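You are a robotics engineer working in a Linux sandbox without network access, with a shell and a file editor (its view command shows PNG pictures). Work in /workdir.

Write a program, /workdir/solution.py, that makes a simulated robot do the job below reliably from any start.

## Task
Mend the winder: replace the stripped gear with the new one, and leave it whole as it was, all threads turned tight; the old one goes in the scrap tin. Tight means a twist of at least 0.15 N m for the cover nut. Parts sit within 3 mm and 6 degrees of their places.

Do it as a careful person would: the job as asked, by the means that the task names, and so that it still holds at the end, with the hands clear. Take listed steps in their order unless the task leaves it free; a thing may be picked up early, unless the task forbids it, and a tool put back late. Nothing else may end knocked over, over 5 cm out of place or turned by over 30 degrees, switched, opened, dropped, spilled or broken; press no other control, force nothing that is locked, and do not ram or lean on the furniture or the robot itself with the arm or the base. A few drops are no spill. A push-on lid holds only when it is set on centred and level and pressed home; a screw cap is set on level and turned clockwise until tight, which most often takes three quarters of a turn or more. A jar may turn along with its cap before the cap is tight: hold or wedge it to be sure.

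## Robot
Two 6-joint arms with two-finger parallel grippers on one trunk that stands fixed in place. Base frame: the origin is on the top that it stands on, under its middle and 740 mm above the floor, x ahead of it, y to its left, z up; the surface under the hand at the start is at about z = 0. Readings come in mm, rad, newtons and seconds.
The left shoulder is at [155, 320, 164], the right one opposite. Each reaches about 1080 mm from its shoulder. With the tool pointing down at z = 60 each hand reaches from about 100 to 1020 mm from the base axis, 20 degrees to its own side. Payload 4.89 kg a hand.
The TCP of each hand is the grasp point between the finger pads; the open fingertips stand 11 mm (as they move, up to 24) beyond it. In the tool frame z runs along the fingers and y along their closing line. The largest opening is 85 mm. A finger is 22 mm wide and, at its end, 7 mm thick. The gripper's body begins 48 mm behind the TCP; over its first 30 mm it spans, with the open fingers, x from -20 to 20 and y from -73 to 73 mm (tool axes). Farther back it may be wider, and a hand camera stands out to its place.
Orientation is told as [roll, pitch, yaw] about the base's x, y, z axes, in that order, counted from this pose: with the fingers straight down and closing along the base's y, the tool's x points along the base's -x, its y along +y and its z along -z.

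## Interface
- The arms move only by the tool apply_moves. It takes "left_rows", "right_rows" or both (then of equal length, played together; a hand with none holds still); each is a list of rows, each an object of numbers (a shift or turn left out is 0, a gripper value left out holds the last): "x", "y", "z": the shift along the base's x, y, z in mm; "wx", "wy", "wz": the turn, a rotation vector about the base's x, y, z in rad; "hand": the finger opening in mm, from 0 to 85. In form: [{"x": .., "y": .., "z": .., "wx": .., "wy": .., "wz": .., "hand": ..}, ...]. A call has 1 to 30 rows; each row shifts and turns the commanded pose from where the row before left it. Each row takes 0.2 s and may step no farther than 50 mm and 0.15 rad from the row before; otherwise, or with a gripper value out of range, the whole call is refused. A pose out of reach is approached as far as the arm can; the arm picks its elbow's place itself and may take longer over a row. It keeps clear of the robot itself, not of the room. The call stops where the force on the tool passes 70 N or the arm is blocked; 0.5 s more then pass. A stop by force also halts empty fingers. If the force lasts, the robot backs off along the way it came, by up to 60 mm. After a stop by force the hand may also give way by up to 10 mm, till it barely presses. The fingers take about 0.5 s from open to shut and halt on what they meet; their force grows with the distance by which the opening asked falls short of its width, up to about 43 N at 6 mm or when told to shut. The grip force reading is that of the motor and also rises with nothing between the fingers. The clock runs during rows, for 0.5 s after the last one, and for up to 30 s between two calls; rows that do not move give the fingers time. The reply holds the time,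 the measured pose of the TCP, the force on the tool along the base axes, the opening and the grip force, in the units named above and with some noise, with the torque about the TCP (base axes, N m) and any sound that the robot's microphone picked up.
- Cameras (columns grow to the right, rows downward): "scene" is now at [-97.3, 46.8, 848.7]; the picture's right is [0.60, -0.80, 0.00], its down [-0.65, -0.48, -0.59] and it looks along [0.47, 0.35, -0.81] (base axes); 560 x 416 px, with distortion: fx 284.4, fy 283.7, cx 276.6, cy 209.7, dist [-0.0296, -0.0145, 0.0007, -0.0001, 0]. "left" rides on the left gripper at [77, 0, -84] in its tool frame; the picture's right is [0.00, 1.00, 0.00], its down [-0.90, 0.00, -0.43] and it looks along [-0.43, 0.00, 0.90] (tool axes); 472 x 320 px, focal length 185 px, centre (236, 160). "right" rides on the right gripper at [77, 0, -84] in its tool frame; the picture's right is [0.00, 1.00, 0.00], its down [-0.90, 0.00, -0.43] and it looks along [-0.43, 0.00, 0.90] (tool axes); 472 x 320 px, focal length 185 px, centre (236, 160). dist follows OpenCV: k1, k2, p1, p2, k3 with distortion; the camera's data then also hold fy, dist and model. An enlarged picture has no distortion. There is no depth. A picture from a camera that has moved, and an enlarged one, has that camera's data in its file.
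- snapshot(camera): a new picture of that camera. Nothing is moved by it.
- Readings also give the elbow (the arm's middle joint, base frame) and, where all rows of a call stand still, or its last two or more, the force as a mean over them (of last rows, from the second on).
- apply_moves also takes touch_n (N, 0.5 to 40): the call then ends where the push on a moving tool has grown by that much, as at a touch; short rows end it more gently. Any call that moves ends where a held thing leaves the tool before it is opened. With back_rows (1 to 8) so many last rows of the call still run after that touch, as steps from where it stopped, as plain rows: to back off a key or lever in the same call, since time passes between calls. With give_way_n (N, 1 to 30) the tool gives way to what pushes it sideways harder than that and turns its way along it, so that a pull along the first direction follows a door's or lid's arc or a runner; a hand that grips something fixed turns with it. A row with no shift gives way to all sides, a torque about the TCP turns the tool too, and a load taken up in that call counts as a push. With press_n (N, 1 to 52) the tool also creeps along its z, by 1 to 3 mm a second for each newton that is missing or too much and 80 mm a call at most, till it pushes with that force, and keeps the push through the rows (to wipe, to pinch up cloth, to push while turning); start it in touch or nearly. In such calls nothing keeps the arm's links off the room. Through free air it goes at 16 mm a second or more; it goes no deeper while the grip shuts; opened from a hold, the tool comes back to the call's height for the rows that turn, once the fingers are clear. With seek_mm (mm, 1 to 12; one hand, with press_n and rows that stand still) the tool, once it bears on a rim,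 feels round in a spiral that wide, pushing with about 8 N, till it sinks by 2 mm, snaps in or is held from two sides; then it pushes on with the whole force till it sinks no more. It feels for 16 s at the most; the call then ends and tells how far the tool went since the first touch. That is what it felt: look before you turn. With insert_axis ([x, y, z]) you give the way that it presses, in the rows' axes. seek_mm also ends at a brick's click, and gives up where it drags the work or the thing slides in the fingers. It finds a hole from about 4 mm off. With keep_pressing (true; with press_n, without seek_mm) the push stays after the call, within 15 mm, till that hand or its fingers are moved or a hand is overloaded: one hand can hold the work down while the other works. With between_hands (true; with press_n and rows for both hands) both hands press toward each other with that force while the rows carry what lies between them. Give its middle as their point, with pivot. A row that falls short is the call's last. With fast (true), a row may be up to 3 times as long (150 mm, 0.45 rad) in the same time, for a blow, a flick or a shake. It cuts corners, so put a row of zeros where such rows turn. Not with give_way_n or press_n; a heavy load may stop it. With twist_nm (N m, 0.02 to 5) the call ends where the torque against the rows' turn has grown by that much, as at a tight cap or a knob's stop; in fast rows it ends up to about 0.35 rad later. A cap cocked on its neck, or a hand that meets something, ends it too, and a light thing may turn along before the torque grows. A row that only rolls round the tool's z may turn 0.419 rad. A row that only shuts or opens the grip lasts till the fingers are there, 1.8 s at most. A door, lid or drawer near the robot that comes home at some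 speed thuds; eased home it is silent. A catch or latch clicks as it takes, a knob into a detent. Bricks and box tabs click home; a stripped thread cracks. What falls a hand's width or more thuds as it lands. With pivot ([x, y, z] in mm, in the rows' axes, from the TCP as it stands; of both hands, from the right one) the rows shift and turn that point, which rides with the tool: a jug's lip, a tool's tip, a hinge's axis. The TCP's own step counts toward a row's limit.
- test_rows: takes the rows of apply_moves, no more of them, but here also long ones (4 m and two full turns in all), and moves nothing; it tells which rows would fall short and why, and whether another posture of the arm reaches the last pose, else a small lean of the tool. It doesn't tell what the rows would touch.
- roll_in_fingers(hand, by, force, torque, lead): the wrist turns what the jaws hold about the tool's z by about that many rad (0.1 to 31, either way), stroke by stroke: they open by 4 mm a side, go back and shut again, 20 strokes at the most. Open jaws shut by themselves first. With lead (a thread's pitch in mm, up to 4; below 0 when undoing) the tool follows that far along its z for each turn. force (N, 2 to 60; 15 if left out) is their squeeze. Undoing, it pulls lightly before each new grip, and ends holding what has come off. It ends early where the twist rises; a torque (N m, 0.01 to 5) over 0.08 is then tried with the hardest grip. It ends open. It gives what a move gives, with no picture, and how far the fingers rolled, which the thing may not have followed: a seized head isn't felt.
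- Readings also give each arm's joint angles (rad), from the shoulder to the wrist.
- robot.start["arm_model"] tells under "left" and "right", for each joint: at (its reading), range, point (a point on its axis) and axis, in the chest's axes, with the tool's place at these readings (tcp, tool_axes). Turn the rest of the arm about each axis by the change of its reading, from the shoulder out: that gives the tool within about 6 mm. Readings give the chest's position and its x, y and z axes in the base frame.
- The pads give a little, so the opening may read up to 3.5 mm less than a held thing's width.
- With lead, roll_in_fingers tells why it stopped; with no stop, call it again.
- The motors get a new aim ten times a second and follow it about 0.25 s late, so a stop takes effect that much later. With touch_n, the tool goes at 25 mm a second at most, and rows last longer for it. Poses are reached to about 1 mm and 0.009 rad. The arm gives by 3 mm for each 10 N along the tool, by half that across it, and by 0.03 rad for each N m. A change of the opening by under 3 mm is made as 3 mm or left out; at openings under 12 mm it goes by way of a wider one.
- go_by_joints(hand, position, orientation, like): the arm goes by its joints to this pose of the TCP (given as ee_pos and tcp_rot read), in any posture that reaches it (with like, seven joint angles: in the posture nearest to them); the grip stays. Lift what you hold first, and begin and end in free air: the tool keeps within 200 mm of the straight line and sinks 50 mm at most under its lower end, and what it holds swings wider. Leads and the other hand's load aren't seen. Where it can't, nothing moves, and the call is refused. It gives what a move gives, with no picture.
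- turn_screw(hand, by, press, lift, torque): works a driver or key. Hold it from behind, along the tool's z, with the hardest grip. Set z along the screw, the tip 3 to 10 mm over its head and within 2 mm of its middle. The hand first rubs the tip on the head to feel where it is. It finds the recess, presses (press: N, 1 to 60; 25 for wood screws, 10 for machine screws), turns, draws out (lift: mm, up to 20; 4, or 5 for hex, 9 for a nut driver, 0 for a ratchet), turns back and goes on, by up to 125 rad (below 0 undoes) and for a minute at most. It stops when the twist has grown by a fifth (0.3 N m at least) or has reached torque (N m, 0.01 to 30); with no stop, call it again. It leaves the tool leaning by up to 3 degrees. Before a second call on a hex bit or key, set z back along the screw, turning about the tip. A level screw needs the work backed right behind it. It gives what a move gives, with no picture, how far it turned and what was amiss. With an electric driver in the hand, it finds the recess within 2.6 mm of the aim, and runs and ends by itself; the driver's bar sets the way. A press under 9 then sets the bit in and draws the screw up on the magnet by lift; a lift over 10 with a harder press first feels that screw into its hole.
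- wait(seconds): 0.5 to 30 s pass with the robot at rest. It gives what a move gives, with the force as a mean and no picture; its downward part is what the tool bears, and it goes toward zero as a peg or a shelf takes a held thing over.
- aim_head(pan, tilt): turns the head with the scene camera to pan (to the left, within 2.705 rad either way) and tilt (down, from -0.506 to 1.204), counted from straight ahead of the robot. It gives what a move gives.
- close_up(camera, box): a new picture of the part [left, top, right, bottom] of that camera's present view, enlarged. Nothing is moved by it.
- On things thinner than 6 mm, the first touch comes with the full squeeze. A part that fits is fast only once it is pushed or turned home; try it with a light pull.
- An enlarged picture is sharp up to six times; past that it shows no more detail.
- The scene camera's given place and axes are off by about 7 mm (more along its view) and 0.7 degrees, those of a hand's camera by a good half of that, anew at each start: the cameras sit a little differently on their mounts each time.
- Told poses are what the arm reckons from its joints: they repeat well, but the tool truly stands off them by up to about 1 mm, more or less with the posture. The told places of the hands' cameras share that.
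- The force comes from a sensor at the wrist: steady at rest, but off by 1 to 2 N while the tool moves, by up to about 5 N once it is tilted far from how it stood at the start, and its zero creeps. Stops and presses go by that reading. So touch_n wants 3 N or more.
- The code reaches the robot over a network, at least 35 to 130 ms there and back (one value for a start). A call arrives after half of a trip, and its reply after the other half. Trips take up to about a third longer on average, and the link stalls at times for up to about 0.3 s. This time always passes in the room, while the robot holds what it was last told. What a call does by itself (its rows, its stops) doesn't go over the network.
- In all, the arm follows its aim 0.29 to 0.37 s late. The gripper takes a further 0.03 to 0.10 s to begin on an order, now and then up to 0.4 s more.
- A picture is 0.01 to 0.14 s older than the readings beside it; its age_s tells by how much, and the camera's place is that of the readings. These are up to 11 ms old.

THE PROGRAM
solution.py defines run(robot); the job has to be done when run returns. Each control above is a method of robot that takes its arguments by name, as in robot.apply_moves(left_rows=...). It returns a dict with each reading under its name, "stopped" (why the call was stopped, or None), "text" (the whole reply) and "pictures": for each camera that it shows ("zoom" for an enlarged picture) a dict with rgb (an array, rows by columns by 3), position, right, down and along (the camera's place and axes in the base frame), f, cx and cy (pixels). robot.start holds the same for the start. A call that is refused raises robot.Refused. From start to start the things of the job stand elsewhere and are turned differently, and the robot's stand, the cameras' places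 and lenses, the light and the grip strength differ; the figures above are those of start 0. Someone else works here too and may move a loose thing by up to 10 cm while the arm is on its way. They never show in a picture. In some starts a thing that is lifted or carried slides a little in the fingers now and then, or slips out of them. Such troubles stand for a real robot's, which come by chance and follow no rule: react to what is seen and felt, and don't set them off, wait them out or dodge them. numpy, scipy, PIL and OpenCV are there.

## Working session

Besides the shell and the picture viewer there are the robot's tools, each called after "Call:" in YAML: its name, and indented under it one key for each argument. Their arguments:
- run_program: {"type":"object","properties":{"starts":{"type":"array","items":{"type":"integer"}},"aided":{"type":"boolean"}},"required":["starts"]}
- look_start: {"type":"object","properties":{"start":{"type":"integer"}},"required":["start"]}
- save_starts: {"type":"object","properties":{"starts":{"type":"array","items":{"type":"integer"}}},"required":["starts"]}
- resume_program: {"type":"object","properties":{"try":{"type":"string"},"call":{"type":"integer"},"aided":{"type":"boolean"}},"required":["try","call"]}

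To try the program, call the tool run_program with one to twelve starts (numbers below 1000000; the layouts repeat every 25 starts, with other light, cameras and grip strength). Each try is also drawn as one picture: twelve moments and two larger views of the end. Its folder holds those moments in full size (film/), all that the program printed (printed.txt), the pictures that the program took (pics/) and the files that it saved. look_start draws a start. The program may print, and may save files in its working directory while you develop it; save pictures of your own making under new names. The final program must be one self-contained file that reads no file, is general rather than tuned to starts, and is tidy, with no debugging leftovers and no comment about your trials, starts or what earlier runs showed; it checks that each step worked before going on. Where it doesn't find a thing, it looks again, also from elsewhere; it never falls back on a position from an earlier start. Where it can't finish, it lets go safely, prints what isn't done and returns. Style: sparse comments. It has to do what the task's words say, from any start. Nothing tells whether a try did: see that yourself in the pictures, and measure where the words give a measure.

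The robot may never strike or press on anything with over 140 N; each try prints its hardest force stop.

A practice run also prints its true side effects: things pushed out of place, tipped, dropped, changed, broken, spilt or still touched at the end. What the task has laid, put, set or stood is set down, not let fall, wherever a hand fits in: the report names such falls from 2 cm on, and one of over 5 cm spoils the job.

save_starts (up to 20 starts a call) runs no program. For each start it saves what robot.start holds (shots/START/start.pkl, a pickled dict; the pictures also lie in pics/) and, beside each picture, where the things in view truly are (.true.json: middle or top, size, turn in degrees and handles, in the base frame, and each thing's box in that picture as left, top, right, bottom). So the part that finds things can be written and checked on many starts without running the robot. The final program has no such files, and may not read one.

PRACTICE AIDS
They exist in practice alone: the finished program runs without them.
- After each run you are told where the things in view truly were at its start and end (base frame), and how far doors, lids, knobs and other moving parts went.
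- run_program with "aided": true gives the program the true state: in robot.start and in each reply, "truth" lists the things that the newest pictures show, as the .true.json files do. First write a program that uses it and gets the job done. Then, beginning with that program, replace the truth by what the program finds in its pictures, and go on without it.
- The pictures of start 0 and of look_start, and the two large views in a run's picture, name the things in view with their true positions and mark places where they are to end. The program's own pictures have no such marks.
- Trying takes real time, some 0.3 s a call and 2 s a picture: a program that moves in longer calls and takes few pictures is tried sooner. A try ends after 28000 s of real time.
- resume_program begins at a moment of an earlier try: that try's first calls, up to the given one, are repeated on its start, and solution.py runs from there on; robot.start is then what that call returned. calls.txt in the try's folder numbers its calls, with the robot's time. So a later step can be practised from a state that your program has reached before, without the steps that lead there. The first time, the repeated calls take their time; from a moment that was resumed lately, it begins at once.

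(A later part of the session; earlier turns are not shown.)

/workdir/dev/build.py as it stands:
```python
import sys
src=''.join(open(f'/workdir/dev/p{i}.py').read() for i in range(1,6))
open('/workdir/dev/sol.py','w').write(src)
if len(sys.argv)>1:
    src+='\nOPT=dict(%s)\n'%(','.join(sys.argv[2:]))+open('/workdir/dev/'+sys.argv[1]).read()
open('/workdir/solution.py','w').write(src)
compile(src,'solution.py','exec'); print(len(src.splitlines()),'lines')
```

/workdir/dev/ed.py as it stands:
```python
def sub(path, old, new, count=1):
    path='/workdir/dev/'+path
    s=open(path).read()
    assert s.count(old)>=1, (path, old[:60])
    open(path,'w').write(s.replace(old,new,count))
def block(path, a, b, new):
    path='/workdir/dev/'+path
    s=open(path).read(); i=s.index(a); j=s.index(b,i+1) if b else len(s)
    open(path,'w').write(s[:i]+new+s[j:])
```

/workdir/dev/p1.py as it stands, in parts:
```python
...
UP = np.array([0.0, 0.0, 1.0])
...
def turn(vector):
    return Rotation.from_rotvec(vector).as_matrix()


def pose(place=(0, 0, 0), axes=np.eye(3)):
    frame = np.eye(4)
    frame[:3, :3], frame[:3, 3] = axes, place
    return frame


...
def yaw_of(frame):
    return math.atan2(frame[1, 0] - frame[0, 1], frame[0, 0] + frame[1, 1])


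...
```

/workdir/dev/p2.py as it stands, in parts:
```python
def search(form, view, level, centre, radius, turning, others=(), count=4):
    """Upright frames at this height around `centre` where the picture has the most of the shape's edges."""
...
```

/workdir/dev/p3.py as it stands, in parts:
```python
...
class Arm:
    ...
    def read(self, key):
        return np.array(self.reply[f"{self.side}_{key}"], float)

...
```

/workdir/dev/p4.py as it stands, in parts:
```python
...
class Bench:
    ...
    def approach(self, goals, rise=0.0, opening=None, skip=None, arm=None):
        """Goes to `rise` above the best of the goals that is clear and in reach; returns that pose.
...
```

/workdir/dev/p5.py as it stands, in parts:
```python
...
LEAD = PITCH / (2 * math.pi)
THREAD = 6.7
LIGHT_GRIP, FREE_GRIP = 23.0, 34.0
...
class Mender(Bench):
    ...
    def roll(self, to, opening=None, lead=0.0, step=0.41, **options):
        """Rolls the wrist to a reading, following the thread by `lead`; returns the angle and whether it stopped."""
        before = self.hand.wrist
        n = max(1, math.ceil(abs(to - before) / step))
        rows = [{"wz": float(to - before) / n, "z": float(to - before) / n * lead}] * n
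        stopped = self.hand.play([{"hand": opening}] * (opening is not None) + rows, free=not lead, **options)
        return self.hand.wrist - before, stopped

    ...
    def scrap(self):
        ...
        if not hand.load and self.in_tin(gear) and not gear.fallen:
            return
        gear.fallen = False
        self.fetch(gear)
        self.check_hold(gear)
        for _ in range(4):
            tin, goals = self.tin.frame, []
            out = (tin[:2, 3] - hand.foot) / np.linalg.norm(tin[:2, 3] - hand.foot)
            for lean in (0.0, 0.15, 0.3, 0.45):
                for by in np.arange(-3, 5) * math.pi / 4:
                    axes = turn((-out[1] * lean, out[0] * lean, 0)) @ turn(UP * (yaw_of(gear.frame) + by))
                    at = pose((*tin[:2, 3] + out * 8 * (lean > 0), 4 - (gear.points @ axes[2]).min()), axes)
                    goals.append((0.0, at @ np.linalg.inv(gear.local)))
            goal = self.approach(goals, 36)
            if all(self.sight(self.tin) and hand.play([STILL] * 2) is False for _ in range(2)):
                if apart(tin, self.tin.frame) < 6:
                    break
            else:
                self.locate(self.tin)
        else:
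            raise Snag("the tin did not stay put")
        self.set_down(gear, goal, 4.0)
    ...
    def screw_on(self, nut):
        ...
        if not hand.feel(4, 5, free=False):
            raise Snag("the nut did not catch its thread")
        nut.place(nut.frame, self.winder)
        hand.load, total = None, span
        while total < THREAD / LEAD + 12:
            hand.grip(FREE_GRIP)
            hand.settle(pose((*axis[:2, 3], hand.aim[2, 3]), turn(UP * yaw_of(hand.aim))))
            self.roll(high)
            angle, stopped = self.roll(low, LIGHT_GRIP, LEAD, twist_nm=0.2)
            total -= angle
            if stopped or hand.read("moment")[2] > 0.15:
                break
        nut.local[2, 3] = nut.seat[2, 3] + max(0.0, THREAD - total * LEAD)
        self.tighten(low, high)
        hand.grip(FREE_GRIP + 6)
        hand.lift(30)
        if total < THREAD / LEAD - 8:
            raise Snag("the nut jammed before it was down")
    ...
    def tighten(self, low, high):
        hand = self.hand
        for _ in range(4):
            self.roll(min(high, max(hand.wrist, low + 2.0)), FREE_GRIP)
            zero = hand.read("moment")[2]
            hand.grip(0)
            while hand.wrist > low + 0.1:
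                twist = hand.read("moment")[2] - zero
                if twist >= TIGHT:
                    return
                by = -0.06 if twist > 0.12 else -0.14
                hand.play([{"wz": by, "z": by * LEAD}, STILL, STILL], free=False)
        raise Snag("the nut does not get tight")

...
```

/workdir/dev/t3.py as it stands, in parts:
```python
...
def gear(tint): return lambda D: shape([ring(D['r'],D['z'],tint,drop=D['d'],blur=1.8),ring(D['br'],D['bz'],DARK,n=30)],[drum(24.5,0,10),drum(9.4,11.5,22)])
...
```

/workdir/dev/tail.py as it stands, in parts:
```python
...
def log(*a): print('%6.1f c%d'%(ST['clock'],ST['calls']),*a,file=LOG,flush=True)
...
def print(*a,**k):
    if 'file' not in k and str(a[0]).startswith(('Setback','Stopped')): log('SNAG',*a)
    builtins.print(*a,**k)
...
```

```bash
cd /workdir; cat > dev/chk.py <<'E'
import glob,re,sys
for f in sorted(glob.glob('/workdir/runs/%s_*/log.txt'%sys.argv[1])):
    L=open(f).read().split('\n'); tw=[]; fmax=0
    for i,l in enumerate(L):
        if '< tighten' in l: tw.append(re.search(r'Mz (\S+)',L[i-1]).group(1))
        m=re.search(r' F \[([^\]]*)\]',l)
        if m: fmax=max(fmax,sum(float(x)**2 for x in m.group(1).split(','))**.5)
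    ev=[re.search(r'(snap|crack|thud|pop)',l).group(1) for l in L if re.search(r'snap|crack|thud|pop',l)]
    odd=[l.split('<')[1].strip()[:24] for l in L if '<' in l and (' False' in l or 'locate' in l)]
    big=[l.split('check_hold')[1][:9]+l[l.rindex(' d ')+2:] for l in L if 'check_hold' in l and ' d [' in l and max(abs(float(x)) for x in re.search(r' d \[([^\]]*)\]',l).group(1).split())>3.5]
    print(f.split('start')[1][:-8],tw,'Fmax %.0f'%fmax,ev,odd[:5],big,[l.split('Setback: ')[1][:30] for l in L if 'Setback' in l][:6])
E
python3 dev/chk.py 021
```

```text
82 ['0.43', '0.37'] Fmax 27 ['pop', 'snap'] [] [] []
83 ['0.46', '0.37'] Fmax 32 ['pop', 'snap'] [] [] []
84 ['0.37', '0.49'] Fmax 32 ['pop', 'snap'] [] [] []
85 ['0.42', '0.37'] Fmax 33 ['pop', 'snap'] [] [] []
86 ['0.45', '0.54'] Fmax 31 ['pop', 'snap'] [] [] []
87 ['0.4', '0.38'] Fmax 25 ['pop', 'snap'] [] [] []
88 ['0.42', '0.37'] Fmax 26 ['pop', 'snap'] [] [] []
89 ['0.29', '0.33'] Fmax 25 ['pop', 'snap'] [] [] []
90 ['0.5', '0.36'] Fmax 25 ['pop', 'snap'] [] [] []
91 ['0.31', '0.33'] Fmax 33 ['pop', 'snap'] [] [] []
92 ['0.45', '0.33'] Fmax 30 ['pop', 'snap'] [] [] []
93 ['0.37', '0.34'] Fmax 28 ['pop', 'snap'] [] [] []
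```

View /workdir/runs/021_start87/film.png

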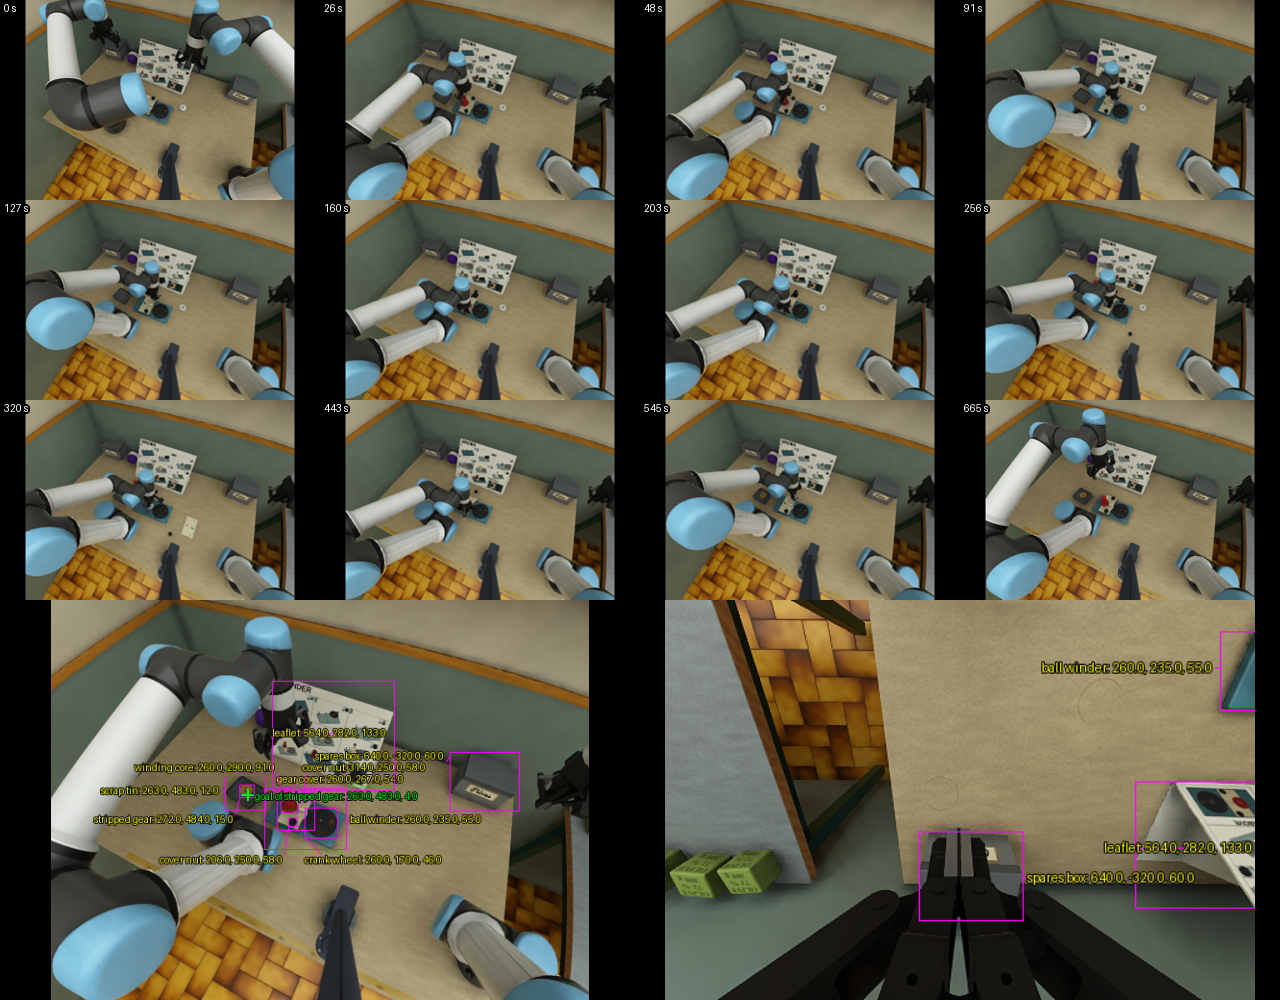

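```bash
cd /workdir; for s in 86 90 89; do f=runs/021_start$s/log.txt; echo == $s; grep -B6 "< tighten" $f | grep -v "> tight" | sed 's/.*mv l \([0-9]*\) \({[^}]*}\)\?.*, \([-0-9.]*\)\] F.*Mz \([-0-9.]*\) g \([0-9.]*\)\(.\{0,12\}\).*/\1r yaw \3 Mz \4 g\5\6/' | cut -c1-45| tr '\n' '|'; echo; done; grep -h -B1 "< tighten" runs/01[5-9]*/log.txt runs/02*/log.txt | grep -o "Mz [-0-9.]*" | cut -c4- | sort -n | awk '{a[NR]=$1} END{print NR,a[1],a[2],a[int(NR/2)],a[NR-5],a[NR-2],a[NR-1],a[NR]}'; grep -l crack runs/*/log.txt; for s in 82 83 88 89 90 91; do grep -B2 "< set_down stripped" -B4 runs/021_start$s/log.txt | grep " mv" | head -1 | cut -c1-110; done
```

```text
== 86
3r yaw 2.047 Mz 0.19 g25.6  |3r yaw 1.99 Mz 0.22 g25.6  |3r yaw 1.932 Mz 0.13 g25.6  |3r yaw 1.796 Mz 0.28 g25.6  |3r yaw 1.74 Mz 0.28 g25.6  |3r yaw 1.677 Mz 0.45 g25.6  | 412.4 c253   < tighten     |--|3r yaw 2.218 Mz 0.15 g25.6  |3r yaw 2.156 Mz 0.26 g25.6  |3r yaw 2.103 Mz 0.15 g25.6  |3r yaw 2.044 Mz 0.09 g25.6  |3r yaw 1.907 Mz 0.28 g25.6  |3r yaw 1.852 Mz 0.54 g25.6  | 509.3 c307   < tighten     |
== 90
15r yaw 2.533 Mz 0.04 g34.0  |16r yaw 1.998 Mz -0.07 g25.5  row 5 (lef|2r yaw 2.023 Mz 0.03 g34.0  |1r yaw 2.023 Mz -0.16 g25.5  |3r yaw 1.896 Mz 0.5 g25.5  | 405.4 c246   < tighten     |--|15r yaw 2.639 Mz 0.03 g33.6  |16r yaw 2.18 Mz -0.32 g25.5  row 4 (lef|2r yaw 2.204 Mz 0.02 g34.0  |1r yaw 2.203 Mz 0.05 g26.0  |3r yaw 2.077 Mz 0.36 g25.5  | 494.1 c293   < tighten     |
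== 89
15r yaw 2.536 Mz -0.05 g34.5  |16r yaw 2.133 Mz -0.27 g25.5  row 4 (lef|2r yaw 2.147 Mz -0.04 g34.0  |1r yaw 2.145 Mz -0.09 g25.5  |3r yaw 2.011 Mz 0.29 g25.5  | 406.9 c275   < tighten     |--|15r yaw 2.648 Mz -0.03 g34.0  |16r yaw 2.271 Mz -0.14 g26.5  row 4 (lef|2r yaw 2.273 Mz -0.06 g34.5  |1r yaw 2.274 Mz -0.04 g26.5  |3r yaw 2.148 Mz 0.33 g26.5  | 493.3 c325   < tighten     |
80 0.29 0.29 0.38 0.49 0.54 0.54 0.6
 275.6 c195       mv l 12 {'touch_n': 4.0} p [314.0, 472.5, 43.0] [0.028, -0.141, -3.133] F [-0.4, 0.9, 0.6] M
 269.0 c162       mv l 12 {'touch_n': 4.0} p [288.3, 525.4, 43.1] [0.07, -0.136, 3.13] F [-0.1, 0.2, 0.0] Mz 0
 260.0 c161       mv l 12 {'touch_n': 4.0} p [267.5, 399.7, 45.8] [-0.031, -0.295, 3.136] F [1.5, -0.9, 1.0] M
 250.5 c161       mv l 12 {'touch_n': 4.0} p [464.9, 414.7, 43.3] [0.0, -0.145, 3.136] F [-0.9, 0.1, -0.3] Mz 
 266.9 c159       mv l 12 {'touch_n': 4.0} p [305.0, 494.4, 43.0] [0.046, -0.143, 3.142] F [-0.6, 0.1, -0.8] M
 254.5 c162       mv l 12 {'touch_n': 4.0} p [422.1, 438.7, 40.9] [-0.003, -0.002, 2.356] F [-0.2, 0.1, 1.2] M
```

```bash
cd /workdir/dev; python3 - <<'E'
from ed import *
block('p5.py','''            for lean in (0.0, 0.15, 0.3, 0.45):
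''','''            goal = self.approach(goals, 36)''','''            for lean, shift in [(0.0, 0), *itertools.product((0.15, 0.3, 0.45), (0, 8))]:
                for by in np.arange(-3, 5) * math.pi / 4:
                    axes = turn((-out[1] * lean, out[0] * lean, 0)) @ turn(UP * (yaw_of(gear.frame) + by))
                    at = pose((*tin[:2, 3] + out * shift, 4 - (gear.points @ axes[2]).min()), axes)
                    goals.append((0.7 * (lean > 0) + 0.08 * shift, at @ np.linalg.inv(gear.local)))
''')
sub('p5.py','''            angle, stopped = self.roll(low, LIGHT_GRIP, LEAD, twist_nm=0.2)
''','''            nearly_down = total + high - low > THREAD / LEAD - 4
            angle, stopped = self.roll(low, LIGHT_GRIP, LEAD, 0.21 if nearly_down else 0.41, twist_nm=0.2)
''')
sub('p5.py',"by = -0.06 if twist > 0.12 else -0.14","by = -0.05 if twist > 0.12 else -0.1")
E
cd ..; for d in runs/021_*; do python3 - $d <<'E'
import sys,re
L=open(sys.argv[1]+'/log.txt').read().split('\n'); out=[];n=0
for l in L:
    if 'twist_nm' in l:
        n+=1; m=re.search(r'mv l (\d+).*row (\d+)',l); rows=int(re.search(r'mv l (\d+)',l).group(1))
        if m: out.append('%.1f'%(3.5+((n-1)*(rows-1)+int(m.group(2))-2)*.4))
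    if '> tighten' in l: n=0
print(out,end=' ')
E
done; cd dev; python3 build.py tail.py cap=1700 chance=0.3 far=.95 nudge=.35 "drop={'core':1,'nut':1,'cover':1,'new gear':1,'stripped gear':1}"
```

```text
['36.7', '34.7'] ['34.7', '34.7'] ['36.7', '34.7'] ['36.7', '34.3'] ['34.3', '34.3'] ['36.7', '34.7'] ['34.3', '34.3'] ['34.3', '34.3'] ['34.7', '34.3'] ['34.7', '34.3'] ['34.7', '34.7'] ['34.3', '34.3'] 1783 lines
```

Call:
run_program:
  starts: [71,72,73,74,75,76,77,78,79,80,81,97]
  aided: true

```text
start 71: the program ran to its end; ended at 730 s after 477 calls; force stops 0; side effects: none; picture: runs/022_start71/film.png
truly, at the start (base frame, mm): crank wheel middle [310.0, 70.0, 46.0], turned -90.0 degrees; spindle pinion middle [310.0, 190.0, 43.0], turned -90.0 degrees; gear middle [105.0, 27.0, 11.0], turned 99.0 degrees; gear cover middle [310.0, 167.0, 55.0], turned -90.0 degrees; cover nut middle [256.0, 150.0, 58.0], turned -90.0 degrees; cover nut middle [364.0, 150.0, 58.0], turned -90.0 degrees; winding core middle [310.0, 190.0, 91.0], turned -90.0 degrees; scrap tin top [292.0, 409.0, 4.0], turned -113.0 degrees; practice yarn middle [690.0, 500.0, 44.0], turned -76.0 degrees; spares box middle [690.0, 690.0, 60.0], turned -86.0 degrees; leaflet middle [576.0, 190.0, 133.0], turned -76.0 degrees; ball winder middle [310.0, 135.0, 55.0], turned -90.0 degrees; scrap tin middle [292.0, 409.0, 12.0], turned -113.0 degrees
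truly, at the end (base frame, mm): crank wheel middle [310.0, 70.0, 46.0], turned -89.0 degrees; gear middle [310.0, 150.0, 31.0], turned 98.0 degrees; gear cover middle [310.0, 168.0, 54.0], turned -90.0 degrees; cover nut middle [256.0, 150.0, 58.0], turned 8.0 degrees; cover nut middle [364.0, 150.0, 58.0], turned -139.0 degrees; winding core middle [310.0, 190.0, 91.0], turned -49.0 degrees; stripped gear middle [295.0, 409.0, 15.0], turned 0.0 degrees; scrap tin top [292.0, 409.0, 4.0], turned -113.0 degrees; ball winder middle [310.0, 135.0, 55.0], turned -90.0 degrees; leaflet middle [576.0, 190.0, 133.0], turned -76.0 degrees; scrap tin middle [292.0, 409.0, 12.0], turned -113.0 degrees; spares box middle [690.0, -420.0, 60.0], turned -93.0 degrees
Setback: the core left the fingers.
Setback: the nut left the fingers.
Setback: the cover left the fingers.
The winder is mended.
t 730.0 real 3170 tests 73 views 107

start 72: the program ran to its end; ended at 754 s after 496 calls; force stops 0; side effects: none; picture: runs/022_start72/film.png
truly, at the start (base frame, mm): crank wheel middle [310.0, 120.0, 46.0], turned -90.0 degrees; spindle pinion middle [310.0, 240.0, 43.0], turned -90.0 degrees; gear middle [457.0, 154.0, 11.0], turned -12.0 degrees; gear cover middle [310.0, 217.0, 55.0], turned -90.0 degrees; cover nut middle [256.0, 200.0, 58.0], turned -90.0 degrees; cover nut middle [364.0, 200.0, 58.0], turned -90.0 degrees; winding core middle [310.0, 240.0, 91.0], turned -90.0 degrees; leaflet middle [627.0, 81.0, 133.0], turned -93.0 degrees; spares box middle [690.0, 740.0, 60.0], turned -86.0 degrees; practice yarn middle [690.0, 550.0, 44.0], turned -76.0 degrees; ball winder middle [310.0, 185.0, 55.0], turned -90.0 degrees
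truly, at the end (base frame, mm): crank wheel middle [310.0, 120.0, 46.0], turned -90.0 degrees; gear middle [310.0, 200.0, 31.0], turned -51.0 degrees; gear cover middle [310.0, 217.0, 54.0], turned -90.0 degrees; cover nut middle [256.0, 200.0, 58.0], turned 158.0 degrees; cover nut middle [364.0, 200.0, 58.0], turned 48.0 degrees; winding core middle [310.0, 240.0, 91.0], turned -90.0 degrees; stripped gear middle [278.0, 456.0, 15.0], turned 0.0 degrees; scrap tin top [275.0, 458.0, 4.0], turned -86.0 degrees; ball winder middle [310.0, 185.0, 55.0], turned -90.0 degrees; scrap tin middle [275.0, 458.0, 12.0], turned -86.0 degrees; spares box middle [690.0, -370.0, 60.0], turned -93.0 degrees; leaflet middle [627.0, 81.0, 133.0], turned -93.0 degrees
Setback: the nut left the fingers.
Setback: the new gear left the fingers.
Setback: the cover left the fingers.
The winder is mended.
t 753.5 real 3156 tests 70 views 107

start 73: the program ran to its end; ended at 867 s after 566 calls; force stops 0; side effects: none; picture: runs/022_start73/film.png
truly, at the start (base frame, mm): crank wheel middle [310.0, 170.0, 46.0], turned -90.0 degrees; gear middle [176.0, 161.0, 11.0], turned -150.0 degrees; gear cover middle [310.0, 267.0, 55.0], turned -90.0 degrees; cover nut middle [256.0, 250.0, 58.0], turned -90.0 degrees; cover nut middle [364.0, 250.0, 58.0], turned -90.0 degrees; winding core middle [310.0, 290.0, 91.0], turned -90.0 degrees; stripped gear middle [310.0, 250.0, 31.0], turned -90.0 degrees; scrap tin top [388.0, 562.0, 4.0], turned -79.0 degrees; scrap tin middle [388.0, 562.0, 12.0], turned -79.0 degrees; leaflet middle [628.0, 195.0, 133.0], turned -96.0 degrees; practice yarn middle [690.0, 600.0, 44.0], turned -76.0 degrees; ball winder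 middle [310.0, 235.0, 55.0], turned -90.0 degrees
truly, at the end (base frame, mm): crank wheel middle [310.0, 170.0, 46.0], turned -90.0 degrees; gear middle [309.0, 251.0, 31.0], turned -164.0 degrees; gear cover middle [309.0, 268.0, 54.0], turned -90.0 degrees; cover nut middle [255.0, 250.0, 58.0], turned 54.0 degrees; cover nut middle [363.0, 250.0, 58.0], turned 49.0 degrees; winding core middle [309.0, 290.0, 91.0], turned 15.0 degrees; stripped gear middle [387.0, 562.0, 15.0], turned -45.0 degrees; scrap tin top [388.0, 562.0, 4.0], turned -79.0 degrees; ball winder middle [309.0, 236.0, 55.0], turned -90.0 degrees; leaflet middle [628.0, 195.0, 133.0], turned -96.0 degrees; spares box middle [690.0, -320.0, 60.0], turned -93.0 degrees; scrap tin middle [388.0, 562.0, 12.0], turned -79.0 degrees
Setback: the core left the fingers.
Setback: nudged.
Setback: the fingers met something over the core.
Setback: the fingers met something over the core.
Setback: the nut left the fingers.
Setback: the cover left the fingers.
The winder is mended.
t 867.3 real 3565 tests 87 views 126

start 74: the program ran to its end; ended at 916 s after 590 calls; force stops 0; side effects: none; picture: runs/022_start74/film.png
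truly, at the start (base frame, mm): crank wheel middle [310.0, 120.0, 46.0], turned -90.0 degrees; spindle pinion middle [310.0, 240.0, 43.0], turned -90.0 degrees; gear middle [82.0, 195.0, 11.0], turned -124.0 degrees; gear cover middle [310.0, 217.0, 55.0], turned -90.0 degrees; cover nut middle [256.0, 200.0, 58.0], turned -90.0 degrees; cover nut middle [364.0, 200.0, 58.0], turned -90.0 degrees; winding core middle [310.0, 240.0, 91.0], turned -90.0 degrees; stripped gear middle [310.0, 200.0, 31.0], turned -90.0 degrees; scrap tin top [326.0, 523.0, 4.0], turned -89.0 degrees; ball winder middle [310.0, 185.0, 55.0], turned -90.0 degrees; scrap tin middle [326.0, 523.0, 12.0], turned -89.0 degrees; leaflet middle [635.0, 214.0, 133.0], turned -89.0 degrees; practice yarn middle [690.0, 550.0, 44.0], turned -76.0 degrees; spares box middle [690.0, 740.0, 60.0], turned -86.0 degrees
truly, at the end (base frame, mm): crank wheel middle [310.0, 120.0, 46.0], turned -90.0 degrees; gear middle [310.0, 200.0, 31.0], turned -120.0 degrees; gear cover middle [311.0, 217.0, 55.0], turned -90.0 degrees; cover nut middle [256.0, 200.0, 58.0], turned 4.0 degrees; cover nut middle [364.0, 200.0, 58.0], turned 52.0 degrees; winding core middle [310.0, 240.0, 91.0], turned -90.0 degrees; stripped gear middle [325.0, 522.0, 15.0], turned -45.0 degrees; scrap tin top [326.0, 523.0, 4.0], turned -89.0 degrees; ball winder middle [310.0, 185.0, 55.0], turned -90.0 degrees; leaflet middle [635.0, 214.0, 133.0], turned -89.0 degrees; spares box middle [690.0, -370.0, 60.0], turned -93.0 degrees; scrap tin middle [326.0, 523.0, 12.0], turned -89.0 degrees
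Setback: the nut left the fingers.
Setback: the new gear left the fingers.
Setback: the cover left the fingers.
The winder is mended.
t 915.5 real 3697 tests 122 views 123

start 75: the program ran to its end; ended at 1008 s after 606 calls; force stops 0; side effects: none; picture: runs/022_start75/film.png
truly, at the start (base frame, mm): crank wheel middle [310.0, 170.0, 46.0], turned -90.0 degrees; spindle pinion middle [310.0, 290.0, 43.0], turned -90.0 degrees; gear middle [363.0, 36.0, 11.0], turned 36.0 degrees; gear cover middle [310.0, 267.0, 55.0], turned -90.0 degrees; cover nut middle [256.0, 250.0, 58.0], turned -90.0 degrees; cover nut middle [364.0, 250.0, 58.0], turned -90.0 degrees; winding core middle [310.0, 290.0, 91.0], turned -90.0 degrees; stripped gear middle [310.0, 250.0, 31.0], turned -90.0 degrees; scrap tin top [346.0, 542.0, 4.0], turned -62.0 degrees; scrap tin middle [346.0, 542.0, 12.0], turned -62.0 degrees; leaflet middle [632.0, 275.0, 133.0], turned -92.0 degrees; practice yarn middle [690.0, 600.0, 44.0], turned -76.0 degrees; ball winder middle [310.0, 235.0, 55.0], turned -90.0 degrees
truly, at the end (base frame, mm): crank wheel middle [310.0, 170.0, 46.0], turned -90.0 degrees; gear middle [310.0, 250.0, 31.0], turned 163.0 degrees; gear cover middle [310.0, 267.0, 54.0], turned -90.0 degrees; cover nut middle [256.0, 249.0, 58.0], turned 77.0 degrees; cover nut middle [364.0, 250.0, 58.0], turned 98.0 degrees; winding core middle [310.0, 290.0, 91.0], turned -90.0 degrees; stripped gear middle [345.0, 541.0, 15.0], turned 12.0 degrees; scrap tin top [346.0, 542.0, 4.0], turned -62.0 degrees; ball winder middle [310.0, 235.0, 55.0], turned -90.0 degrees; leaflet middle [632.0, 275.0, 133.0], turned -92.0 degrees; scrap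 tin middle [346.0, 542.0, 12.0], turned -62.0 degrees; spares box middle [690.0, -320.0, 60.0], turned -93.0 degrees
Setback: the nut left the fingers.
Setback: nudged.
Setback: the stripped gear left the fingers.
Setback: the new gear left the fingers.
The winder is mended.
t 1007.8 real 4104 tests 97 views 132

start 76: the program ran to its end; ended at 712 s after 457 calls; force stops 0; side effects: none; picture: runs/022_start76/film.png
truly, at the start (base frame, mm): crank wheel middle [310.0, 120.0, 46.0], turned -90.0 degrees; gear middle [452.0, 129.0, 11.0], turned -147.0 degrees; gear cover middle [310.0, 218.0, 55.0], turned -90.0 degrees; cover nut middle [256.0, 200.0, 58.0], turned -90.0 degrees; cover nut middle [364.0, 200.0, 58.0], turned -90.0 degrees; winding core middle [310.0, 240.0, 91.0], turned -90.0 degrees; stripped gear middle [310.0, 200.0, 31.0], turned -90.0 degrees; scrap tin top [315.0, 507.0, 4.0], turned -118.0 degrees; practice yarn middle [690.0, 550.0, 44.0], turned -76.0 degrees; spares box middle [690.0, 740.0, 60.0], turned -86.0 degrees; ball winder middle [310.0, 185.0, 55.0], turned -90.0 degrees; leaflet middle [639.0, 132.0, 133.0], turned -88.0 degrees; scrap tin middle [315.0, 507.0, 12.0], turned -118.0 degrees
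truly, at the end (base frame, mm): crank wheel middle [309.0, 119.0, 46.0], turned -90.0 degrees; gear middle [309.0, 199.0, 31.0], turned 167.0 degrees; gear cover middle [308.0, 216.0, 54.0], turned -90.0 degrees; cover nut middle [255.0, 199.0, 58.0], turned 128.0 degrees; cover nut middle [363.0, 200.0, 58.0], turned 37.0 degrees; winding core middle [309.0, 239.0, 91.0], turned 163.0 degrees; stripped gear middle [312.0, 506.0, 15.0], turned -45.0 degrees; scrap tin top [315.0, 507.0, 4.0], turned -118.0 degrees; ball winder middle [309.0, 185.0, 55.0], turned -90.0 degrees; scrap tin middle [315.0, 507.0, 12.0], turned -118.0 degrees; spares box middle [690.0, -370.0, 60.0], turned -93.0 degrees; leaflet middle [639.0, 132.0, 133.0], turned -88.0 degrees
Setback: the core left the fingers.
Setback: the nut left the fingers.
Setback: the cover left the fingers.
The winder is mended.
t 711.8 real 2916 tests 64 views 107

start 77: the program ran to its end; ended at 998 s after 710 calls; force stops 0; side effects: none; picture: runs/022_start77/film.png
truly, at the start (base frame, mm): crank wheel middle [260.0, 170.0, 46.0], turned -90.0 degrees; spindle pinion middle [260.0, 290.0, 43.0], turned -90.0 degrees; gear middle [387.0, 176.0, 11.0], turned -85.0 degrees; gear cover middle [260.0, 267.0, 55.0], turned -90.0 degrees; cover nut middle [206.0, 250.0, 58.0], turned -90.0 degrees; cover nut middle [314.0, 250.0, 58.0], turned -90.0 degrees; winding core middle [260.0, 290.0, 91.0], turned -90.0 degrees; stripped gear middle [260.0, 250.0, 31.0], turned -90.0 degrees; scrap tin top [355.0, 493.0, 4.0], turned -121.0 degrees; scrap tin middle [355.0, 493.0, 12.0], turned -121.0 degrees; practice yarn middle [640.0, 600.0, 44.0], turned -76.0 degrees;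 spares box middle [640.0, 790.0, 60.0], turned -86.0 degrees; leaflet middle [553.0, 263.0, 133.0], turned -88.0 degrees; ball winder middle [260.0, 235.0, 55.0], turned -90.0 degrees
truly, at the end (base frame, mm): crank wheel middle [258.0, 170.0, 46.0], turned -89.0 degrees; gear middle [259.0, 251.0, 31.0], turned 154.0 degrees; gear cover middle [258.0, 269.0, 54.0], turned -90.0 degrees; cover nut middle [205.0, 251.0, 58.0], turned -124.0 degrees; cover nut middle [313.0, 251.0, 58.0], turned 13.0 degrees; winding core middle [259.0, 290.0, 91.0], turned 3.0 degrees; stripped gear middle [354.0, 494.0, 15.0], turned -45.0 degrees; scrap tin top [355.0, 493.0, 4.0], turned -121.0 degrees; ball winder middle [259.0, 236.0, 55.0], turned -90.0 degrees; leaflet middle [553.0, 263.0, 133.0], turned -88.0 degrees; spares box middle [640.0, -320.0, 60.0], turned -93.0 degrees; scrap tin middle [355.0, 493.0, 12.0], turned -121.0 degrees
Setback: the core left the fingers.
Setback: nudged.
Setback: the nut left the fingers.
Setback: the cover left the fingers.
Setback: the new gear left the fingers.
The winder is mended.
t 998.4 real 4041 tests 149 views 133

start 78: the program ran to its end; ended at 932 s after 625 calls; force stops 0; side effects: none; picture: runs/022_start78/film.png
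truly, at the start (base frame, mm): crank wheel middle [310.0, 120.0, 46.0], turned -90.0 degrees; spindle pinion middle [310.0, 240.0, 43.0], turned -90.0 degrees; gear middle [172.0, 91.0, 11.0], turned 41.0 degrees; gear cover middle [310.0, 217.0, 55.0], turned -90.0 degrees; cover nut middle [256.0, 200.0, 58.0], turned -90.0 degrees; cover nut middle [364.0, 200.0, 58.0], turned -90.0 degrees; winding core middle [310.0, 240.0, 91.0], turned -90.0 degrees; stripped gear middle [310.0, 200.0, 31.0], turned -90.0 degrees; scrap tin top [411.0, 450.0, 4.0], turned -61.0 degrees; scrap tin middle [411.0, 450.0, 12.0], turned -61.0 degrees; ball winder middle [310.0, 185.0, 55.0], turned -90.0 degrees; leaflet middle [626.0, 176.0, 133.0], turned -89.0 degrees; practice yarn middle [690.0, 550.0, 44.0], turned -76.0 degrees
truly, at the end (base frame, mm): crank wheel middle [309.0, 119.0, 46.0], turned -90.0 degrees; gear middle [309.0, 200.0, 31.0], turned 22.0 degrees; gear cover middle [309.0, 217.0, 54.0], turned -90.0 degrees; cover nut middle [255.0, 199.0, 58.0], turned 52.0 degrees; cover nut middle [363.0, 199.0, 58.0], turned 69.0 degrees; winding core middle [310.0, 239.0, 91.0], turned 105.0 degrees; stripped gear middle [407.0, 450.0, 15.0], turned -45.0 degrees; scrap tin top [411.0, 450.0, 4.0], turned -61.0 degrees; ball winder middle [309.0, 185.0, 55.0], turned -90.0 degrees; scrap tin middle [411.0, 450.0, 12.0], turned -61.0 degrees; leaflet middle [629.0, 176.0, 133.0], turned -89.0 degrees; spares box middle [690.0, -370.0, 60.0], turned -93.0 degrees
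Setback: the core left the fingers.
Setback: nudged.
Setback: the nut left the fingers.
Setback: the fingers met something over the nut.
Setback: the fingers did not get the nut.
Setback: the new gear left the fingers.
The winder is mended.
t 932.1 real 3734 tests 105 views 134

start 79: the program ran to its end; ended at 1121 s after 781 calls; force stops 0; side effects: none; picture: runs/022_start79/film.png
truly, at the start (base frame, mm): crank wheel middle [310.0, 120.0, 46.0], turned -90.0 degrees; spindle pinion middle [310.0, 240.0, 43.0], turned -90.0 degrees; gear middle [149.0, 106.0, 11.0], turned -179.0 degrees; gear cover middle [310.0, 217.0, 55.0], turned -90.0 degrees; cover nut middle [256.0, 200.0, 58.0], turned -90.0 degrees; cover nut middle [364.0, 200.0, 58.0], turned -90.0 degrees; winding core middle [310.0, 240.0, 91.0], turned -90.0 degrees; stripped gear middle [310.0, 200.0, 31.0], turned -90.0 degrees; scrap tin top [228.0, 450.0, 4.0], turned -91.0 degrees; leaflet middle [628.0, 140.0, 133.0], turned -84.0 degrees; ball winder middle [310.0, 185.0, 55.0], turned -90.0 degrees; scrap tin middle [228.0, 450.0, 12.0], turned -91.0 degrees; practice yarn middle [690.0, 550.0, 44.0], turned -76.0 degrees
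truly, at the end (base frame, mm): crank wheel middle [310.0, 121.0, 46.0], turned -90.0 degrees; gear middle [309.0, 200.0, 31.0], turned -3.0 degrees; gear cover middle [309.0, 218.0, 54.0], turned -90.0 degrees; cover nut middle [256.0, 200.0, 58.0], turned 62.0 degrees; cover nut middle [364.0, 200.0, 58.0], turned 144.0 degrees; winding core middle [309.0, 241.0, 91.0], turned -90.0 degrees; stripped gear middle [227.0, 451.0, 15.0], turned 24.0 degrees; scrap tin top [223.0, 453.0, 4.0], turned -92.0 degrees; ball winder middle [310.0, 186.0, 55.0], turned -90.0 degrees; scrap tin middle [223.0, 453.0, 12.0], turned -92.0 degrees; leaflet middle [628.0, 140.0, 133.0], turned -84.0 degrees; spares box middle [690.0, -370.0, 60.0], turned -93.0 degrees
Setback: the nut left the fingers.
Setback: the fingers did not get the nut.
Setback: the stripped gear left the fingers.
Setback: the cover left the fingers.
Setback: the fingers did not get the cover.
The winder is mended.
t 1120.8 real 4364 tests 184 views 152

start 80: the program ran to its end; ended at 1017 s after 644 calls; force stops 0; side effects: none; picture: runs/022_start80/film.png
truly, at the start (base frame, mm): crank wheel middle [310.0, 70.0, 46.0], turned -90.0 degrees; spindle pinion middle [310.0, 190.0, 43.0], turned -90.0 degrees; gear middle [181.0, -79.0, 11.0], turned 135.0 degrees; gear cover middle [310.0, 167.0, 55.0], turned -90.0 degrees; cover nut middle [256.0, 150.0, 58.0], turned -90.0 degrees; cover nut middle [364.0, 150.0, 58.0], turned -90.0 degrees; winding core middle [310.0, 190.0, 91.0], turned -90.0 degrees; stripped gear middle [310.0, 150.0, 31.0], turned -90.0 degrees; scrap tin top [365.0, 361.0, 4.0], turned -83.0 degrees; ball winder middle [310.0, 135.0, 55.0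], turned -90.0 degrees; leaflet middle [634.0, 183.0, 133.0], turned -88.0 degrees; spares box middle [690.0, 690.0, 60.0], turned -86.0 degrees; practice yarn middle [690.0, 500.0, 44.0], turned -76.0 degrees; scrap tin middle [365.0, 361.0, 12.0], turned -83.0 degrees
truly, at the end (base frame, mm): crank wheel middle [309.0, 71.0, 46.0], turned -89.0 degrees; gear middle [309.0, 151.0, 31.0], turned -88.0 degrees; gear cover middle [308.0, 168.0, 55.0], turned -89.0 degrees; cover nut middle [255.0, 151.0, 58.0], turned 54.0 degrees; cover nut middle [363.0, 152.0, 58.0], turned -150.0 degrees; winding core middle [308.0, 192.0, 91.0], turned 161.0 degrees; stripped gear middle [366.0, 360.0, 15.0], turned -143.0 degrees; scrap tin top [365.0, 361.0, 4.0], turned -83.0 degrees; ball winder middle [309.0, 137.0, 55.0], turned -89.0 degrees; scrap tin middle [365.0, 361.0, 12.0], turned -83.0 degrees; leaflet middle [634.0, 183.0, 133.0], turned -88.0 degrees; spares box middle [690.0, -420.0, 60.0], turned -93.0 degrees
Setback: the stripped gear left the fingers.
Setback: nudged.
Setback: the new gear left the fingers.
Setback: the nut left the fingers.
Setback: the core left the fingers.
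The winder is mended.
t 1017.3 real 3904 tests 108 views 141

start 81: the program ran to its end; ended at 891 s after 570 calls; force stops 0; side effects: none; picture: runs/022_start81/film.png
truly, at the start (base frame, mm): crank wheel middle [310.0, 120.0, 46.0], turned -90.0 degrees; spindle pinion middle [310.0, 240.0, 43.0], turned -90.0 degrees; gear middle [117.0, 106.0, 11.0], turned 65.0 degrees; gear cover middle [310.0, 217.0, 55.0], turned -90.0 degrees; cover nut middle [256.0, 200.0, 58.0], turned -90.0 degrees; cover nut middle [364.0, 200.0, 58.0], turned -90.0 degrees; winding core middle [310.0, 240.0, 91.0], turned -90.0 degrees; stripped gear middle [310.0, 200.0, 31.0], turned -90.0 degrees; scrap tin top [255.0, 501.0, 4.0], turned -85.0 degrees; leaflet middle [606.0, 177.0, 133.0], turned -82.0 degrees; scrap tin middle [255.0, 501.0, 12.0], turned -85.0 degrees; ball winder middle [310.0, 185.0, 55.0], turned -90.0 degrees; practice yarn middle [690.0, 550.0, 44.0], turned -76.0 degrees; spares box middle [690.0, 740.0, 60.0], turned -86.0 degrees
truly, at the end (base frame, mm): crank wheel middle [310.0, 120.0, 46.0], turned -90.0 degrees; gear middle [310.0, 200.0, 31.0], turned -56.0 degrees; gear cover middle [311.0, 218.0, 54.0], turned -90.0 degrees; cover nut middle [256.0, 201.0, 58.0], turned 0.0 degrees; cover nut middle [364.0, 200.0, 58.0], turned 25.0 degrees; winding core middle [310.0, 241.0, 91.0], turned -90.0 degrees; stripped gear middle [260.0, 502.0, 15.0], turned 64.0 degrees; scrap tin top [255.0, 501.0, 4.0], turned -85.0 degrees; ball winder middle [310.0, 186.0, 55.0], turned -90.0 degrees; leaflet middle [606.0, 177.0, 133.0], turned -82.0 degrees; scrap tin middle [255.0, 501.0, 12.0], turned -85.0 degrees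; spares box middle [690.0, -370.0, 60.0], turned -93.0 degrees
Setback: the nut left the fingers.
Setback: nudged.
Setback: the cover left the fingers.
Setback: the stripped gear left the fingers.
The winder is mended.
t 890.8 real 3712 tests 100 views 121

start 97: the program ran to its end; ended at 605 s after 392 calls; force stops 0; side effects: none; picture: runs/022_start97/film.png
truly, at the start (base frame, mm): crank wheel middle [310.0, 120.0, 46.0], turned -90.0 degrees; spindle pinion middle [310.0, 240.0, 43.0], turned -90.0 degrees; gear middle [457.0, 154.0, 11.0], turned -12.0 degrees; gear cover middle [310.0, 218.0, 55.0], turned -90.0 degrees; cover nut middle [256.0, 200.0, 58.0], turned -90.0 degrees; cover nut middle [364.0, 200.0, 58.0], turned -90.0 degrees; winding core middle [310.0, 240.0, 91.0], turned -90.0 degrees; stripped gear middle [310.0, 200.0, 31.0], turned -90.0 degrees; scrap tin top [274.0, 458.0, 4.0], turned -86.0 degrees; leaflet middle [627.0, 81.0, 133.0], turned -93.0 degrees; ball winder middle [310.0, 185.0, 55.0], turned -90.0 degrees; scrap tin middle [274.0, 458.0, 12.0], turned -86.0 degrees; practice yarn middle [690.0, 550.0, 44.0], turned -76.0 degrees
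truly, at the end (base frame, mm): crank wheel middle [309.0, 120.0, 46.0], turned -90.0 degrees; gear middle [309.0, 200.0, 31.0], turned -42.0 degrees; gear cover middle [309.0, 218.0, 54.0], turned -90.0 degrees; cover nut middle [255.0, 200.0, 58.0], turned 30.0 degrees; cover nut middle [363.0, 200.0, 58.0], turned 61.0 degrees; winding core middle [309.0, 240.0, 91.0], turned -90.0 degrees; stripped gear middle [275.0, 459.0, 15.0], turned 0.0 degrees; scrap tin top [274.0, 458.0, 4.0], turned -86.0 degrees; ball winder middle [309.0, 186.0, 55.0], turned -90.0 degrees; scrap tin middle [274.0, 458.0, 12.0], turned -86.0 degrees; spares box middle [690.0, -370.0, 60.0], turned -93.0 degrees; leaflet middle [627.0, 81.0, 133.0], turned -93.0 degrees
Setback: the cover left the fingers.
The winder is mended.
t 605.0 real 2621 tests 44 views 87
```

```bash
cd /workdir; rm -rf dev_bak_022; mkdir dev_bak_022; cp dev/p?.py dev/tail.py dev_bak_022/; python3 dev/chk.py 022 | cut -c1-62; grep -h "examine.*True\|DROP\|SNAG\|< drag" runs/022_start78/log.txt | cut -c1-120 | head -24; grep -B1 "met something" runs/022_start7[38]/log.txt | grep " mv" | cut -c20-190
```

```text
71 ['0.44', '0.42'] Fmax 32 ['pop', 'thud', 'snap'] ['locate c
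72 ['0.36', '0.32'] Fmax 38 ['pop', 'thud', 'snap'] ['locate n
73 ['0.39', '0.36'] Fmax 26 ['pop', 'thud', 'snap'] ['locate c
74 ['0.32', '0.29'] Fmax 24 ['pop', 'snap'] ['locate nut  at [
75 ['0.37', '0.41'] Fmax 18 ['pop', 'thud', 'thud', 'snap'] ['
76 ['0.39', '0.49'] Fmax 25 ['pop', 'thud', 'thud', 'snap'] ['
77 ['0.42', '0.41'] Fmax 31 ['pop', 'thud', 'thud', 'snap'] ['
78 ['0.35', '0.44'] Fmax 27 ['pop', 'thud', 'thud', 'snap'] ['
79 ['0.33', '0.3'] Fmax 31 ['pop', 'thud', 'snap'] ['locate nu
80 ['0.4', '0.3'] Fmax 31 ['pop', 'snap'] ['locate stripped ge
81 ['0.36', '0.29'] Fmax 26 ['pop', 'thud', 'snap'] ['locate n
97 ['0.35', '0.4'] Fmax 17 ['pop', 'snap'] ['sight winder Fals
  47.2 c42 DROP core [310. -81. 116.]
  54.0 c45 SNAG Setback: the core left the fingers.
  80.3 c66   < examine core True at [231.3 -27.8  28.5] y75 t101 ERR [0.2 0.2 0.2] true y-72 t100  
  88.3 c70   < drag core  at [231.3 -27.8  28.5] y75 t101 ERR [0.2 0.2 0.2] true y-72 t100  
  88.3 c70 SNAG Setback: nudged.
 114.6 c91   < examine core True at [262.9 -35.1  28.5] y93 t101 ERR [0.2 0.2 0.2] true y-87 t101  
 165.6 c127   < examine core True at [248.2 -81.6   0. ] y89 t0 ERR [-0.8 -0.6  0. ] true y-77 t0  
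 229.7 c159 DROP nut [385. 200.  89.]
 234.2 c162 SNAG Setback: the nut left the fingers.
 268.4 c183   < examine nut True at [501.5 165.6  13.5] y-68 t90 ERR [-0.7 -0.6  0.5] true y-69 t90  
 277.6 c186 SNAG Setback: the fingers met something over the nut.
 311.3 c207   < examine nut True at [514.9 154.5   6. ] y176 t50 ERR [ 1.3 -2.  -0.6] true y-69 t90  
 319.6 c211 SNAG Setback: the fingers did not get the nut.
 355.1 c232   < examine nut True at [509.7 163.9  13.5] y-96 t90 ERR [-0.4 -0.   0.5] true y265 t90  
 407.0 c263   < examine nut True at [470.8 165.4   6. ] y-83 t50 ERR [-0.3 -0.2  0.4] true y157 t51  
 456.4 c293   < examine nut True at [470.4 137.6   0. ] y-83 t0 ERR [ 0.4 -0.4  0. ] true y167 t0  
 589.9 c385 DROP new gear [289. 184.  79.]
 595.1 c388 SNAG Setback: the new gear left the fingers.
 628.0 c409   < examine new gear True at [263.9 164.9  26. ] y38 t21 ERR [-0.3 -1.   0.3] true y116 t20  
g.txt- 138.7 c94       mv l 16 {'touch_n': 5} p [426.9, 114.6, 47.8] [-0.005, 0.752, 2.112] F [-1.0, 0.9, -1.0] Mz 0.03 g 52.5  row 16 (left hand): the arm was blocked (fo
g.txt- 177.5 c118       mv l 16 {'touch_n': 5} p [425.3, 115.6, 47.7] [-0.01, 0.754, 2.112] F [-0.8, 0.1, -1.6] Mz 0.05 g 52.5  row 16 (left hand): the arm was blocked (fo
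g.txt- 277.6 c186       mv l 11 {'touch_n': 5} p [507.1, 152.5, 41.4] [0.002, -0.147, -1.185] F [0.2, 0.0, -0.3] Mz 0.0 g 46.1  row 11 (left hand): the force on the tool c
```

```bash
cd /workdir; grep -B4 "met something" runs/022_start73/log.txt | grep -v "view\| > " | cut -c1-330 | head -5; sed -n 93,96p runs/022_start73/calls.txt | cut -c1-250; grep -l "was blocked" runs/01[6-9]*/log.txt runs/02*/log.txt | tr '\n' ' '; grep "examine core True" runs/022_start73/log.txt | cut -c1-110
```

```text
 132.8 c92       mv l 6  p [429.8, 112.2, 94.6] [0.003, 0.749, 2.119] F [-0.6, 0.6, -1.3] Mz 0.03 g 52.5  
 133.9 c93       mv l 2  p [431.8, 110.8, 94.5] [0.003, 0.749, 2.117] F [-1.5, 0.0, -1.8] Mz 0.14 g 52.5  
 138.7 c94       mv l 16 {'touch_n': 5} p [426.9, 114.6, 47.8] [-0.005, 0.752, 2.112] F [-1.0, 0.9, -1.0] Mz 0.03 g 52.5  row 16 (left hand): the arm was blocked (forearm on something ou ['the left forearm leant on something, up to 71 N', 'hardest press of base, trunk or arm so far: 71 N', 'stops so far: 1']
 138.7 c94 SNAG Setback: the fingers met something over the core.
--
93 133.9 s apply_moves
94 138.7 s apply_moves
95 139.8 s apply_moves
96 140.9 s apply_moves
runs/022_start73/log.txt   83.9 c64   < examine core True at [450.7  66.9  28.5] y122 t101 ERR [-0.6  1.4  0.2] true y21 t101  
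 121.5 c89   < examine core True at [457.   68.7  28.5] y121 t101 ERR [-0.8  0.5  0.2] true y-26 t100  
 168.3 c115   < examine core True at [456.9  69.   28.5] y121 t101 ERR [-1.   0.7  0.2] true y-26 t100  
 207.8 c139   < examine core True at [456.7  68.7  28.5] y121 t101 ERR [-0.7  0.7  0.2] true y-26 t100  
 254.4 c169   < examine core True at [389.6 -29.    0. ] y76 t0 ERR [-0.4  0.   0. ] true y181 t0  
```

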